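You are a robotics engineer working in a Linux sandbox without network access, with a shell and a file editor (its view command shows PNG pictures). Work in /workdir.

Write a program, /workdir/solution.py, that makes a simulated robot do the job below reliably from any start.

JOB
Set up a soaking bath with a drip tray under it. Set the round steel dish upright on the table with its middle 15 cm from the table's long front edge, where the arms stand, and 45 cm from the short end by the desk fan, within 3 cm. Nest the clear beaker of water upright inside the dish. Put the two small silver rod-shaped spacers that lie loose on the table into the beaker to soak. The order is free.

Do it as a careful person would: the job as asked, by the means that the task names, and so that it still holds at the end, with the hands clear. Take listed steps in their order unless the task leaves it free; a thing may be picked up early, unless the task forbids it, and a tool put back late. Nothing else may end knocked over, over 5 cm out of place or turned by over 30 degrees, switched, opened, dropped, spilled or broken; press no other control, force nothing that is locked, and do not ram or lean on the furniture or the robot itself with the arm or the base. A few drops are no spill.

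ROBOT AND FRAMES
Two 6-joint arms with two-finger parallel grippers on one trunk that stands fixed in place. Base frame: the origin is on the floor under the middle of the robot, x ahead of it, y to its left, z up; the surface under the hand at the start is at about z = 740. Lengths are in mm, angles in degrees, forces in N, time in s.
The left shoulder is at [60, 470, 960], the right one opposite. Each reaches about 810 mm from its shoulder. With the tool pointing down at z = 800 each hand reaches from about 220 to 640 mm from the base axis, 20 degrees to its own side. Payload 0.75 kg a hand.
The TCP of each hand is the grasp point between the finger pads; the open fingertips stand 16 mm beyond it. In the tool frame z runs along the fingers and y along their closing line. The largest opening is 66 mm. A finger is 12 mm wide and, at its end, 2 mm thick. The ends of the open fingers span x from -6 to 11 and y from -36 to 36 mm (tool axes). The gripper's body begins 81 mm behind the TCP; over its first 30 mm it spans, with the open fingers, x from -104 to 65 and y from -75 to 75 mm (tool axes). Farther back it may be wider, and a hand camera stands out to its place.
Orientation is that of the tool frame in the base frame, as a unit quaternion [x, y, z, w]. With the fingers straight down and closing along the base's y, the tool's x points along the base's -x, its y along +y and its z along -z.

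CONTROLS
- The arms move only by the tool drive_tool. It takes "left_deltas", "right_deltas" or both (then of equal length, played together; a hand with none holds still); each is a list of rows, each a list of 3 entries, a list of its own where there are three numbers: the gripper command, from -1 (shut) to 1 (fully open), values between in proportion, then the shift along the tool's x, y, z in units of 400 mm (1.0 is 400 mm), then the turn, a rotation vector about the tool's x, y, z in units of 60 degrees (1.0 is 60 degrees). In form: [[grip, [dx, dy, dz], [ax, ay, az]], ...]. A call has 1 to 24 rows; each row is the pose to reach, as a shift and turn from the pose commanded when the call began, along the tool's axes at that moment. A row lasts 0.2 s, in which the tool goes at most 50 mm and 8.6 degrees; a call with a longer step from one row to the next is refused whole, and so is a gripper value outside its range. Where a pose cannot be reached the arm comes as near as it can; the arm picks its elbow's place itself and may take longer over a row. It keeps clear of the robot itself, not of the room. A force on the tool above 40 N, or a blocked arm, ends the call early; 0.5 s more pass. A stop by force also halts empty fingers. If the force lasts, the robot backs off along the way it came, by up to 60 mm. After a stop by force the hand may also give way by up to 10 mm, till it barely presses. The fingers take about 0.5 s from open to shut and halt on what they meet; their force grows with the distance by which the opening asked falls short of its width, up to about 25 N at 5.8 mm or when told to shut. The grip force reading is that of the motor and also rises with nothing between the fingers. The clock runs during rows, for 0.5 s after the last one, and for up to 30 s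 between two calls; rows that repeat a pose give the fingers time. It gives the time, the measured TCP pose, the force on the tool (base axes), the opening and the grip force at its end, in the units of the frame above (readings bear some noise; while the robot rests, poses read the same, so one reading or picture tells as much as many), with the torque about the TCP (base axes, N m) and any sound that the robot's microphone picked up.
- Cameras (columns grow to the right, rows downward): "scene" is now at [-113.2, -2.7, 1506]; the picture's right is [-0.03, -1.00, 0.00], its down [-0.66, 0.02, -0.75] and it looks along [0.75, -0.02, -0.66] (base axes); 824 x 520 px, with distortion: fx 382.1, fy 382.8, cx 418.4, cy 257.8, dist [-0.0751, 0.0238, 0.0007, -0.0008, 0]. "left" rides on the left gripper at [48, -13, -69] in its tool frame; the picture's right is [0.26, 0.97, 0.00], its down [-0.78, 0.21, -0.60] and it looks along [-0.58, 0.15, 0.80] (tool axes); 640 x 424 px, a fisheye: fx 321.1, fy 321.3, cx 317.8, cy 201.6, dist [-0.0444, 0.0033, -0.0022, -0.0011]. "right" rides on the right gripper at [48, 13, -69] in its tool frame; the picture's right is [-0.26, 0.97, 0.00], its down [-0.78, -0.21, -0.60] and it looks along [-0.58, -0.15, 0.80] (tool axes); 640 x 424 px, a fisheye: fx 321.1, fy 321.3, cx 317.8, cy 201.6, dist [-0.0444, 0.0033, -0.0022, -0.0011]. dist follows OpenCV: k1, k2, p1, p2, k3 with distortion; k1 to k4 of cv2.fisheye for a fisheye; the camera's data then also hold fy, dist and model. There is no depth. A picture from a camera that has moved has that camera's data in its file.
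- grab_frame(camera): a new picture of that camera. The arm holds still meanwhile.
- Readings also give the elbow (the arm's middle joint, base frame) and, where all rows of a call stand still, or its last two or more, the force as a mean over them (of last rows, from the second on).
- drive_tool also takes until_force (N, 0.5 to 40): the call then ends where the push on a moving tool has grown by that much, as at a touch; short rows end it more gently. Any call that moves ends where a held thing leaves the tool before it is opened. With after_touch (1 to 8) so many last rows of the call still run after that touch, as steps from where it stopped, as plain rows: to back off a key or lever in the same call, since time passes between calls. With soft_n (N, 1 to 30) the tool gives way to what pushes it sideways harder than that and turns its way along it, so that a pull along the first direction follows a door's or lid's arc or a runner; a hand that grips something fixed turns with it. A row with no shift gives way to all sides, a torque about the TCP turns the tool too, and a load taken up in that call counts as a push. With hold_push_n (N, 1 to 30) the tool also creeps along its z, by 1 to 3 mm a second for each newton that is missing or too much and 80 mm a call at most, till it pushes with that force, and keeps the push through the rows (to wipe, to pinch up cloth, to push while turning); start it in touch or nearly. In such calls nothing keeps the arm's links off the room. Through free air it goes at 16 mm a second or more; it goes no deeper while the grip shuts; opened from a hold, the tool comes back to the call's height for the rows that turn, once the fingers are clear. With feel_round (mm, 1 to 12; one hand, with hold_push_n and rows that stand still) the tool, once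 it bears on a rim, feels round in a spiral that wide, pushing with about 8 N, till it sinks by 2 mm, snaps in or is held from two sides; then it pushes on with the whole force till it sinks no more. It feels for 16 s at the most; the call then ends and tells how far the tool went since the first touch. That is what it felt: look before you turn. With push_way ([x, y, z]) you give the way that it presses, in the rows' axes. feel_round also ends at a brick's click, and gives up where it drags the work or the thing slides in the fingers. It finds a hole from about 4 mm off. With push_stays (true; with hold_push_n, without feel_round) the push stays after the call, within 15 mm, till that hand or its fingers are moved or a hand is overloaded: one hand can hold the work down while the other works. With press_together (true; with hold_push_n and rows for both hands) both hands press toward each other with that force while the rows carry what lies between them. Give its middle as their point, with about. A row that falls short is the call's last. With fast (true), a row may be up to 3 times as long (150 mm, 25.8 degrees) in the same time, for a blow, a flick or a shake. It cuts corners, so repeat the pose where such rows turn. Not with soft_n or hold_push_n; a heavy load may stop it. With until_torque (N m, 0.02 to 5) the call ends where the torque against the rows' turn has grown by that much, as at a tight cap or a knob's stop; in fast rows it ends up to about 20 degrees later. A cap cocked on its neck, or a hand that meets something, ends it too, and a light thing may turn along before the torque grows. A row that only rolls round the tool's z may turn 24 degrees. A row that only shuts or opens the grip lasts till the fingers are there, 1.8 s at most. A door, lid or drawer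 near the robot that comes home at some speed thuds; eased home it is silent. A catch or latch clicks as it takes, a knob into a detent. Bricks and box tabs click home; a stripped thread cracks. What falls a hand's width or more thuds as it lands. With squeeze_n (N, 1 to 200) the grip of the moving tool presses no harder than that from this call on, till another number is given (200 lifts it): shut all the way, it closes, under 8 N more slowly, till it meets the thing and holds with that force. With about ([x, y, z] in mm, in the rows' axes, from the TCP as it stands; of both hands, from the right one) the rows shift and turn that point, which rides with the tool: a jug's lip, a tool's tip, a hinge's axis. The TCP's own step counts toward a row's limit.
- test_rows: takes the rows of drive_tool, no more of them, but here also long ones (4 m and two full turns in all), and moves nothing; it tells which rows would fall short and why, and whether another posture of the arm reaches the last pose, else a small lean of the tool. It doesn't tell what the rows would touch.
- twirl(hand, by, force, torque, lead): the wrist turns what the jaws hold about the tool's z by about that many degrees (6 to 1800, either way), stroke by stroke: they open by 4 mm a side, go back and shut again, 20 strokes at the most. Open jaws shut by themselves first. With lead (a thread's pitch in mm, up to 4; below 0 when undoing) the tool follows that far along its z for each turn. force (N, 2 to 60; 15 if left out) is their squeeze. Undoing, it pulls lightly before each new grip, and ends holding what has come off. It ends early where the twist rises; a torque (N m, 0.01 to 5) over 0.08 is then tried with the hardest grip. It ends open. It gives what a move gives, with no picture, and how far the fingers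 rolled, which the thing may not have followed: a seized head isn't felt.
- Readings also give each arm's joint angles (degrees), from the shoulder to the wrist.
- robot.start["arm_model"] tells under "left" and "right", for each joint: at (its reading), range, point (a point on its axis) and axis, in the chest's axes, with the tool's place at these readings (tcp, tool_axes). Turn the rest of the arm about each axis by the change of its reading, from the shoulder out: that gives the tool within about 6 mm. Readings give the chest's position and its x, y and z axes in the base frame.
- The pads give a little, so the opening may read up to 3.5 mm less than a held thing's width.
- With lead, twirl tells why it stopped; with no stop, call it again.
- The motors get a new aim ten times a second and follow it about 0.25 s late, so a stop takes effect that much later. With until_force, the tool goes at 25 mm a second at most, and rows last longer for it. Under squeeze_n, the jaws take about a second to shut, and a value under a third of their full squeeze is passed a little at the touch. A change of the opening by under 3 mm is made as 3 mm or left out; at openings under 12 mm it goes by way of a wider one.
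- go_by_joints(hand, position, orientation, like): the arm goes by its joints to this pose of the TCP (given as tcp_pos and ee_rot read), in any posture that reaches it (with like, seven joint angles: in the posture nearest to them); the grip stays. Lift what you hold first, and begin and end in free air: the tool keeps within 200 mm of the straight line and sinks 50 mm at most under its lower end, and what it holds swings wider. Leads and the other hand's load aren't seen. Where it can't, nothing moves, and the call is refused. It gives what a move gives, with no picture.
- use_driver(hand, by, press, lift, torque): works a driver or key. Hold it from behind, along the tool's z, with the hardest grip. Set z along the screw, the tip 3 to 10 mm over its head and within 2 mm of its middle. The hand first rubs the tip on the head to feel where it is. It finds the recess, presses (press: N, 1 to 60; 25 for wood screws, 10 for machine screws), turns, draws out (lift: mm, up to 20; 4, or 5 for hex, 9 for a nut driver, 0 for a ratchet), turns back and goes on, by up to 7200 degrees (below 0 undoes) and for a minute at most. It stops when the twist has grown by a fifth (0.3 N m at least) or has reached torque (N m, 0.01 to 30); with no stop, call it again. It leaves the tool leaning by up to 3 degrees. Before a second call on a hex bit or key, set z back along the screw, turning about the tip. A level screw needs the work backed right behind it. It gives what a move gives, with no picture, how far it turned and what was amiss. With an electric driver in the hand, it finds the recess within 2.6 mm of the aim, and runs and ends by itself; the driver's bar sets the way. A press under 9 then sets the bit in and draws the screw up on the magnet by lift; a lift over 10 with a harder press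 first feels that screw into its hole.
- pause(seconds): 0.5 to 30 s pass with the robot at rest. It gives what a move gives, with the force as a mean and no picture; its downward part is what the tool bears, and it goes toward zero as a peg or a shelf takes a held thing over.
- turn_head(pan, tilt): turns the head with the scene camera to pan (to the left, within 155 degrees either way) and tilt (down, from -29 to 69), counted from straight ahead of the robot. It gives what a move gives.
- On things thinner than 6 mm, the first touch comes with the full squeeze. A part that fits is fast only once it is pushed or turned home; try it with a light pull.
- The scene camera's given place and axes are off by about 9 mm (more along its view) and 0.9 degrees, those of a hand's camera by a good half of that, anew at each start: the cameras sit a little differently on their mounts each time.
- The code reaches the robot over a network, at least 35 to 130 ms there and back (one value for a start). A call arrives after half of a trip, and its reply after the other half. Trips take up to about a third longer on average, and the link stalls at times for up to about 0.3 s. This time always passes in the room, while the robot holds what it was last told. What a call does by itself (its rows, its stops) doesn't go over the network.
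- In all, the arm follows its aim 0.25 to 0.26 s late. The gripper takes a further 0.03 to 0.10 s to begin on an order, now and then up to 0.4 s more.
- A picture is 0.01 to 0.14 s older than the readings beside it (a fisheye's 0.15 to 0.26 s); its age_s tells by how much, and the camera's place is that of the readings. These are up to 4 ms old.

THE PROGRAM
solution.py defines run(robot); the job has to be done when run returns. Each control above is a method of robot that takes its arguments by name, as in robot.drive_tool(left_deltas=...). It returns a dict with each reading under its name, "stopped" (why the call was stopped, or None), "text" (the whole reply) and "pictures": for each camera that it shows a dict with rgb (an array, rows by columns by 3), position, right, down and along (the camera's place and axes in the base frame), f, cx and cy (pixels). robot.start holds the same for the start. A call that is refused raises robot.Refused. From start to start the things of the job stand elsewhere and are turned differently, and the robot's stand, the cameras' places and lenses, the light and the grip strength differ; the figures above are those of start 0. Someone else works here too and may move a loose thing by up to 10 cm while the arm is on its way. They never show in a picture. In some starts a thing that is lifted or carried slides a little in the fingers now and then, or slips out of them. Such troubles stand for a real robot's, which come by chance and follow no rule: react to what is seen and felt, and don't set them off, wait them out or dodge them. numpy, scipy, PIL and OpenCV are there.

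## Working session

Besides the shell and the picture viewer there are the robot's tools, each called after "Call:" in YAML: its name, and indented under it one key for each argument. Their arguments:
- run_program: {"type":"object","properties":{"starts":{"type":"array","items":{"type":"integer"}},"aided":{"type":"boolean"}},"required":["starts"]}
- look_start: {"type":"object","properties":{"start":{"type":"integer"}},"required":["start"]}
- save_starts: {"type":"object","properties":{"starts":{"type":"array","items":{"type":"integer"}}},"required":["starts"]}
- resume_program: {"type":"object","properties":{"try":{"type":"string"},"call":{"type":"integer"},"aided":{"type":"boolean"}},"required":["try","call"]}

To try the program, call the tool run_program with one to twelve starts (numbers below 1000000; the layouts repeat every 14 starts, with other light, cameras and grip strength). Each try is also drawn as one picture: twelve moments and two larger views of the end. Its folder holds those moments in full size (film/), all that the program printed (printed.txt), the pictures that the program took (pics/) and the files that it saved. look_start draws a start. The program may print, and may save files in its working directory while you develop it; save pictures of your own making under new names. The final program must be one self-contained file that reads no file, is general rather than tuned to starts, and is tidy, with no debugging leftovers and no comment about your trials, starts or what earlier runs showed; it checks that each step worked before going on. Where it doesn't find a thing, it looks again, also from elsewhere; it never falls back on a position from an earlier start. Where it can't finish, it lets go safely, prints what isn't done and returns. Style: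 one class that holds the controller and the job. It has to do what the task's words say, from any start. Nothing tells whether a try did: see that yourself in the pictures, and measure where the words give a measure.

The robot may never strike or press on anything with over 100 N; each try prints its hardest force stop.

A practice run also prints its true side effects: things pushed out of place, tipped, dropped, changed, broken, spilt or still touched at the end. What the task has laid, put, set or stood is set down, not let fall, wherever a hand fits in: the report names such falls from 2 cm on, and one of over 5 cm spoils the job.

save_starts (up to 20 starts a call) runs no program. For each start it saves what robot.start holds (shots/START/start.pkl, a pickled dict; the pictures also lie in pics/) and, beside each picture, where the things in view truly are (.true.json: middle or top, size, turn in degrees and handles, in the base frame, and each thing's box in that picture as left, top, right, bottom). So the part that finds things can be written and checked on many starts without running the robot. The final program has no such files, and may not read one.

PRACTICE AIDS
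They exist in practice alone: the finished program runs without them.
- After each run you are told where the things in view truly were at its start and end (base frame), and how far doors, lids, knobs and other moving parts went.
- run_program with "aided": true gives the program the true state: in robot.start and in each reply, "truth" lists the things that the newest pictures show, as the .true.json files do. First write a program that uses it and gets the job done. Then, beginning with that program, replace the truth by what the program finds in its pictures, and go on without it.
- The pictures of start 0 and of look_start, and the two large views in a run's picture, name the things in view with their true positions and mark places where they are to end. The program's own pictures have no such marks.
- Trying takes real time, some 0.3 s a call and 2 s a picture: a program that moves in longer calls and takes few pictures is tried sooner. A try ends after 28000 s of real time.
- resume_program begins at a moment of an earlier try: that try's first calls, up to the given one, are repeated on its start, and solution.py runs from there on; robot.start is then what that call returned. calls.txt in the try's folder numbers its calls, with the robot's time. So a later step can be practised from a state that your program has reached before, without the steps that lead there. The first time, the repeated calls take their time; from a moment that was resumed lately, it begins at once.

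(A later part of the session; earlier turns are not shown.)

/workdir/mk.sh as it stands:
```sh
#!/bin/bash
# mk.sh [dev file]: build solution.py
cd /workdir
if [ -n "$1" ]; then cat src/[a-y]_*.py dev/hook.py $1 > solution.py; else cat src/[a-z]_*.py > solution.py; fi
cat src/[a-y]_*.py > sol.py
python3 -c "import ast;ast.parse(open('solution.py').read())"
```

```bash
cd /workdir && for f in $(ls -d runs/04[0-9]_* runs/02[0-5]_* 2>/dev/null); do [ -f $f/log.txt ] && grep -B3 "set_gap right 0.0 -> [34]\." $f/log.txt | grep -v ">> grip" | grep -v "^--" | awk -v f=$f '{print f, $0}' | cut -c1-190; done | grep -A1 -E " r move" | tail -90; grep -l STOPPED runs/*/log.txt | wc -l; ls runs/*/log.txt | wc -l; grep -h STOPPED runs/0[1-4]*/log.txt | cut -c1-100 | awk '{print $3,$4,$5,$6,$7,$8,$9,$10,$11,$12,$13,$14}' | sort | uniq -c
```

```text
runs/021_start10 96.0 r move [ 459.  -143.4  752.8] err [-0.1 -0.9  1.8] [-0.2  0.2 -0.1] gap 24.1 F [-11.6, -10.1, 9.1] 
runs/021_start10 97.2 r move [ 459.  -143.4  748.8] err [ 0.1 -0.7  5.5] [-0.1  0.2  0.6] gap 23.9 F [-2.5, -3.7, 15.7] 
runs/021_start10 99.5    set_gap right 0.0 -> 4.6 dt 1.4 [ 455.6 -140.1  754.1] [-10.8, -8.1, 8.8]
runs/021_start10 615.6 r move [ 373.2 -171.4  756.8] err [3.2 0.9 2.6] [ 0.3 -0.2 -0.1] gap 23.8 F [-12.0, -10.3, 4.8] 
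runs/021_start10 617.0 r move [ 373.2 -171.4  752.8] err [0.1 0.9 1.8] [ 0.2 -0.2 -0.3] gap 23.8 F [5.7, 6.0, 9.6] 
runs/021_start10 618.1 r move [ 373.2 -171.4  748.8] err [1.  1.4 5.9] [ 0.3 -0.1 -0.4] gap 24.1 F [-18.2, -14.8, 14.9] 
runs/021_start10 620.5    set_gap right 0.0 -> 4.8 dt 1.4 [ 378.2 -168.9  754.8] [-6.4, -4.6, 4.9]
runs/021_start10 685.0 r move [ 476.1 -353.6  760.8] err [0.3 0.  0.9] [ 0.  -0.1  0.2] gap 23.8 F [-10.3, -3.4, 6.1] 
runs/021_start10 686.1 r move [ 476.1 -353.6  756.8] err [0.7 0.1 0.5] [-0.  -0.1  0.2] gap 23.8 F [-10.9, -2.9, 4.3] 
runs/021_start10 687.3 r move [ 476.1 -353.6  752.8] err [1.8 0.3 3.5] [ 0.  -0.5  0.2] gap 23.8 F [0.1, -2.3, 10.8] 
runs/021_start10 689.6    set_gap right 0.0 -> 4.2 dt 1.4 [ 476.8 -352.6  756.5] [-0.3, 0.8, 10.2]
runs/021_start10 810.2 r move [ 471.5 -257.   752.8] err [1.6 0.8 3.9] [ 0.2 -0.1 -0.1] gap 17.5 F [-18.6, -8.6, 9.6] 
runs/021_start10 811.5 r move [ 471.5 -257.   748.8] err [1.6 0.9 6.5] [ 0.3 -0.4  0.1] gap 17.9 F [4.0, 3.4, 16.9] 
runs/021_start10 812.9 r move [ 471.5 -257.   744.8] err [ 1.9  0.9 10.5] [ 0.3 -0.5  0.1] gap 18.2 F [-1.4, -0.6, 23.5] 
runs/021_start10 815.2    set_gap right 0.0 -> 4.8 dt 1.3 [ 472.6 -255.6  755.4] [4.9, 3.3, 13.2]
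runs/021_start12 99.5 r move [ 386.8 -142.5  756.8] err [ 0.   0.5 -0.4] [0.2 0.1 0. ] gap 24.1 F [2.2, 1.4, 5.6] 
runs/021_start12 100.7 r move [ 386.8 -142.5  752.8] err [0.1 0.4 3.1] [ 0.1 -0.1 -0.1] gap 24.3 F [-5.1, -5.5, 9.9] 
runs/021_start12 102.1 r move [ 386.8 -142.5  748.8] err [0.6 0.8 7.2] [ 0.  -0.2  0.2] gap 25.5 F [-11.8, -13.4, 16.9] 
runs/021_start12 104.5    set_gap right 0.0 -> 4.8 dt 1.4 [ 387.7 -140.9  755.8] [-5.6, -5.1, 6.1]
runs/021_start12 158.2 r move [ 463.6 -126.   756.8] err [ 0.8  0.3 -1. ] [ 0.1 -0.1  0.1] gap 23.9 F [4.2, 2.3, 4.5] 
runs/021_start12 159.4 r move [ 463.6 -126.   752.8] err [0.9 0.2 2.8] [ 0.1 -0.1  0.1] gap 23.9 F [7.3, 4.9, 12.3] 
runs/021_start12 160.8 r move [ 463.6 -126.   748.8] err [0.9 0.3 6.8] [ 0.1 -0.1  0.1] gap 23.9 F [-4.0, -4.1, 16.3] 
runs/021_start12 163.2    set_gap right 0.0 -> 4.2 dt 1.4 [ 464.6 -125.3  755.6] [-1.1, -1.0, 11.1]
runs/021_start12 232.9 r move [ 467.7 -121.5  756.8] err [1.7 0.9 0.8] [ 0.3 -0.4 -0. ] gap 18.1 F [3.2, 3.6, 4.9] 
runs/021_start12 234.1 r move [ 467.7 -121.5  752.8] err [0.8 0.7 3.1] [ 0.2 -0.4 -0. ] gap 17.7 F [3.5, 1.9, 7.0] 
runs/021_start12 235.5 r move [ 467.7 -121.5  748.8] err [2.4 2.5 7.5] [ 0.6 -0.3 -0. ] gap 18.4 F [-12.2, -11.5, 12.2] 
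runs/021_start12 237.9    set_gap right 0.0 -> 4.8 dt 1.4 [ 470.2 -117.6  756.2] [-8.8, -9.1, 6.0]
runs/021_start12 310.4 r move [ 366.4 -328.2  857. ] err [ 0.9  0.4 -1.1] [ 0.1 -0.2  0.2] gap 33.1 F [13.0, 6.7, -3.5] 
runs/021_start12 310.4 look right 54 take
runs/021_start12 312.6 r move [ 366.4 -328.2  817. ] err [1.8 1.5 0.5] [-0.1 -0.4 -0.1] gap 33.1 F [3.6, 0.1, 6.4] 
runs/021_start12 314.0    set_gap right 0.0 -> 3.6 dt 1.4 [ 367.7 -326.7  817. ] [-1.7, -2.2, 4.3]
runs/022_start9 94.9 r move [ 471.1 -312.4  756.8] err [-0.7  0.3  1.4] [0.1 0.2 0.2] gap 24.1 F [2.7, 0.4, 5.7] 
runs/022_start9 96.0 r move [ 471.1 -312.4  752.8] err [-0.1  1.6  4.1] [0.  0.  0.7] gap 24.1 F [-23.8, -9.6, 12.9] 
runs/022_start9 97.5 r move [ 471.1 -312.4  748.8] err [0.2 1.5 8.1] [ 0.2 -0.1  0.8] gap 24.1 F [-2.7, -0.8, 20.4] 
runs/022_start9 99.8    set_gap right 0.0 -> 4.8 dt 1.3 [ 471.  -310.4  757. ] [1.0, 1.2, 7.7]
runs/022_start9 209.7 r move [505.5 -26.4 761. ] err [-0.1  3.2  2.8] [ 0.5 -0.3  0.1] gap 25.2 F [2.8, 2.7, 5.4] 
runs/022_start9 211.1 r move [505.5 -26.4 757. ] err [0.2 2.  1.8] [ 0.1 -0.3  0. ] gap 24.8 F [-25.4, -24.1, 4.2] 
runs/022_start9 212.5 r move [505.5 -26.4 753. ] err [0.3 2.1 5.8] [ 0.3  0.  -0. ] gap 25.2 F [-6.1, -6.5, 9.8] 
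runs/022_start9 214.9    set_gap right 0.0 -> 4.8 dt 1.4 [507.3 -23.5 758.6] [-7.5, -8.0, 5.6]
runs/022_start9 464.2 r move [ 502.8 -126.5  756.8] err [1.9 1.3 2.9] [ 0.3 -0.2  0.1] gap 23.8 F [21.6, 16.7, -3.9] 
runs/022_start9 465.6 r move [ 502.8 -126.5  752.8] err [2.1 1.1 4.9] [ 0.2 -0.5 -0.1] gap 23.8 F [2.8, 1.0, 13.6] 
runs/022_start9 467.0 r move [ 502.8 -126.5  748.8] err [2.2 1.2 8.8] [ 0.3 -0.4  0.1] gap 23.8 F [-16.7, -14.2, 13.9] 
runs/022_start9 469.4    set_gap right 0.0 -> 4.8 dt 1.4 [ 503.8 -123.5  757.4] [-14.9, -12.9, 6.9]
runs/022_start9 536.8 r move [530.6 -43.1 760.7] err [-1.   0.3  0.6] [ 0.1 -0.  -0.3] gap 24.1 F [-13.3, -13.7, 5.6] 
runs/022_start9 538.0 r move [530.6 -43.1 756.7] err [-1.1  0.2  1.2] [ 0.1  0.1 -0.1] gap 24.1 F [-19.5, -17.8, 7.4] 
runs/022_start9 539.2 r move [530.6 -43.1 752.7] err [0.3 1.1 5.2] [ 0.2 -0.4  0.1] gap 24.1 F [-4.2, -4.3, 5.3] 
runs/022_start9 541.6    set_gap right 0.0 -> 4.8 dt 1.4 [532.9 -41.3 758. ] [-1.0, -1.7, 3.6]
runs/022_start9 819.5 r move [469.9  27.1 760.7] err [-0.1 -3.3 -0.5] [-0.3  0.   0.1] gap 23.8 F [-21.9, -23.7, 6.1] 
runs/022_start9 820.7 r move [469.9  27.1 756.7] err [ 1.3 -0.6  3.5] [ 0.1 -0.3  0.1] gap 23.8 F [-22.9, -25.9, 8.5] 
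runs/022_start9 822.1 r move [469.9  27.1 752.7] err [1.8 0.  7.6] [ 0.3 -0.4  0.2] gap 24.1 F [-17.1, -21.1, 11.1] 
runs/022_start9 824.5    set_gap right 0.0 -> 4.4 dt 1.4 [472.4  28.2 760.2] [-6.6, -6.3, 4.7]
runs/022_start9 1024.6 r move [453.8  27.2 760.8] err [ 0.6  0.9 -1.2] [ 0.2 -0.3  0.4] gap 24.5 F [-0.3, -0.6, 3.5] 
runs/022_start9 1025.8 r move [453.8  27.2 756.8] err [0.1 0.1 2.1] [-0.  -0.1 -0.1] gap 24.5 F [1.4, 1.0, 3.7] 
runs/022_start9 1027.0 r move [453.8  27.2 752.8] err [1.4 1.5 5.7] [ 0.1 -0.2 -0.1] gap 24.5 F [-20.9, -24.9, 9.7] 
runs/022_start9 1029.4    set_gap right 0.0 -> 4.1 dt 1.4 [457.3  27.4 758.4] [-11.5, -13.6, 5.4]
runs/049_start171 154.1 r move [ 555.3 -239.2  751.3] err [-0.1  3.2  4.3] [ 0.2 -0.3  0.1] gap 23.8 F [-10.3, -3.3, 9.3] 
runs/049_start171 155.5 r move [ 555.3 -239.2  747.3] err [0.2 3.4 8.2] [ 0.3 -0.3  0.2] gap 24.6 F [-0.4, 1.7, 14.6] 
runs/049_start171 157.9    set_gap right 0.0 -> 4.2 dt 1.4 [ 556.2 -236.3  756. ] [-1.3, -0.6, 7.4]
--
runs/049_start171 190.7 r move [ 381.4 -287.7  808.5] err [-0.5 -1.  -0.7] [-0.1  0.2  0. ] gap 32.8 F [1.0, 0.4, 6.9] 
runs/049_start171 192.1    set_gap right 0.0 -> 4.2 dt 1.4 [ 381.  -288.6  807.3] [5.1, 2.1, 10.1]
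runs/049_start171 231.5 r move [ 475.  -260.5  751.3] err [3.  0.6 4.4] [ 0.4 -0.5 -0. ] gap 24.1 F [10.7, 4.6, 14.3] 
runs/049_start171 232.5 STOPPED grip stopped in row 1 (right hand): the force on the tool passed its limit at 40 N (the readings are from after the stop); the commanded pose is now the me [-
--
runs/049_start171 313.5 r move [ 394.7 -425.2  805.6] err [ 0.7 -0.3  0.1] [-0.1 -0.3  0.4] gap 32.5 F [4.6, 0.0, 6.2] 
runs/049_start171 314.9    set_gap right 0.0 -> 3.9 dt 1.4 [ 395.2 -425.4  805.5] [3.6, 1.7, 7.3]
runs/049_start172 139.2 r move [ 404.4 -146.6  755.2] err [-0.5  1.1  1.3] [ 0.   0.2 -0.2] gap 23.6 F [-4.7, -2.6, 5.9] 
runs/049_start172 140.4 r move [ 404.4 -146.6  751.2] err [-0.2  1.3  5.2] [ 0.   0.2 -0.2] gap 23.0 F [-5.2, -3.6, 14.0] 
runs/049_start172 142.9    set_gap right 0.0 -> 4.8 dt 1.5 [ 404.6 -144.7  756.5] [-8.0, -5.8, 7.8]
runs/049_start172 172.1 r move [ 447.2 -202.5  755.2] err [-1.   0.8  1.2] [ 0.2  0.4 -0.1] gap 23.8 F [-4.6, -3.4, 8.8] 
runs/049_start172 173.4 r move [ 447.2 -202.5  751.2] err [-0.8  1.   5.1] [ 0.2  0.3 -0.1] gap 23.4 F [-9.1, -6.5, 13.4] 
runs/049_start172 175.8    set_gap right 0.0 -> 4.8 dt 1.4 [ 447.5 -200.4  756.8] [3.1, 1.4, 9.7]
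--
runs/049_start172 263.2 r move [ 276.8 -275.8  805.4] err [-0.6  0.3 -1. ] [-0.   0.2 -0.1] gap 33.1 F [0.1, 0.4, 5.6] 
runs/049_start172 264.6    set_gap right 0.0 -> 4.6 dt 1.4 [ 276.  -275.6  804. ] [-1.8, -3.8, 6.2]
runs/049_start176 136.8 r move [ 439.5 -215.   747.7] err [2.3 1.2 8.2] [ 0.5 -0.6  0. ] gap 24.4 F [5.3, 0.4, 20.4] 
runs/049_start176 137.8 STOPPED grip stopped in row 2 (right hand): the force on the tool passed its limit at 40 N (the readings are from after the stop); the commanded pose is now the me [-
--
runs/049_start176 169.8 r move [ 374.4 -183.2  751.7] err [1.8 0.9 4.2] [ 0.1 -0.4 -0. ] gap 24.1 F [7.7, 7.8, 12.5] 
runs/049_start176 171.2 r move [ 374.4 -183.2  747.7] err [1.9 0.9 8.1] [ 0.4 -0.6  0.2] gap 24.1 F [4.2, 3.2, 20.9] 
runs/049_start176 173.6    set_gap right 0.0 -> 4.8 dt 1.4 [ 373.8 -180.5  756. ] [1.0, 3.4, 7.7]
--
runs/049_start176 251.2 r move [ 397.1 -401.3  806.4] err [ 2.2 -0.4  0.4] [ 0.2 -0.  -0. ] gap 33.0 F [3.6, 0.4, 5.2] 
runs/049_start176 252.6    set_gap right 0.0 -> 3.1 dt 1.4 [ 398.9 -401.7  806.2] [5.3, 0.8, 8.2]
runs/049_start180 98.4 r move [ 453.1 -185.2  753. ] err [-0.8  0.9  2.9] [-0.1  0.2 -0.1] gap 23.9 F [1.8, 0.4, 10.6] 
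runs/049_start180 99.8 r move [ 453.1 -185.2  749. ] err [-0.5  1.1  6.8] [-0.   0.2 -0.1] gap 23.4 F [-3.8, -2.2, 16.0] 
runs/049_start180 102.2    set_gap right 0.0 -> 4.8 dt 1.4 [ 453.1 -183.6  756. ] [8.4, 5.5, 8.2]
runs/049_start180 134.5 r move [ 386.  -136.9  753. ] err [1.3 1.6 3.1] [ 0.5 -0.3 -0.1] gap 23.8 F [-1.7, -2.0, 11.0] 
runs/049_start180 136.0 r move [ 386.  -136.9  749. ] err [1.6 1.6 7. ] [ 0.5 -0.5 -0.2] gap 24.1 F [-2.0, -1.4, 16.7] 
runs/049_start180 138.4    set_gap right 0.0 -> 4.8 dt 1.4 [ 386.4 -134.6  756.1] [-0.9, 1.2, 9.7]
17
67
      1 confirm stopped in row 4 (right hand): the held thing left the
      1 confirm stopped in row 5 (right hand): the held thing left the
      3 grip stopped in row 1 (right hand): the force on the tool
      2 grip stopped in row 2 (right hand): the force on the tool
      1 grip stopped in row 4 (right hand): the force on the tool
      1 soak_spacer stopped in row 10 (right hand): the held thing left the
      1 soak_spacer stopped in row 3 (right hand): the held thing left the
      1 soak_spacer stopped in row 6 (right hand): the held thing left the
      1 soak_spacer stopped in row 7 (right hand): the held thing left the
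      3 spacer_near stopped in row 4 (right hand): the force on the tool
      1 take stopped in row 1 (right hand): the force on the tool
      2 take stopped in row 3 (right hand): the force on the tool
      1 take stopped in row 3 (right hand): the held thing left the
      1 take stopped in row 4 (right hand): the held thing left the
      2 take stopped in row 6 (right hand): the held thing left the
```

```bash
cd /workdir && ./mk.sh && cmp solution.py good_047.py && echo same
```

```text
same
```

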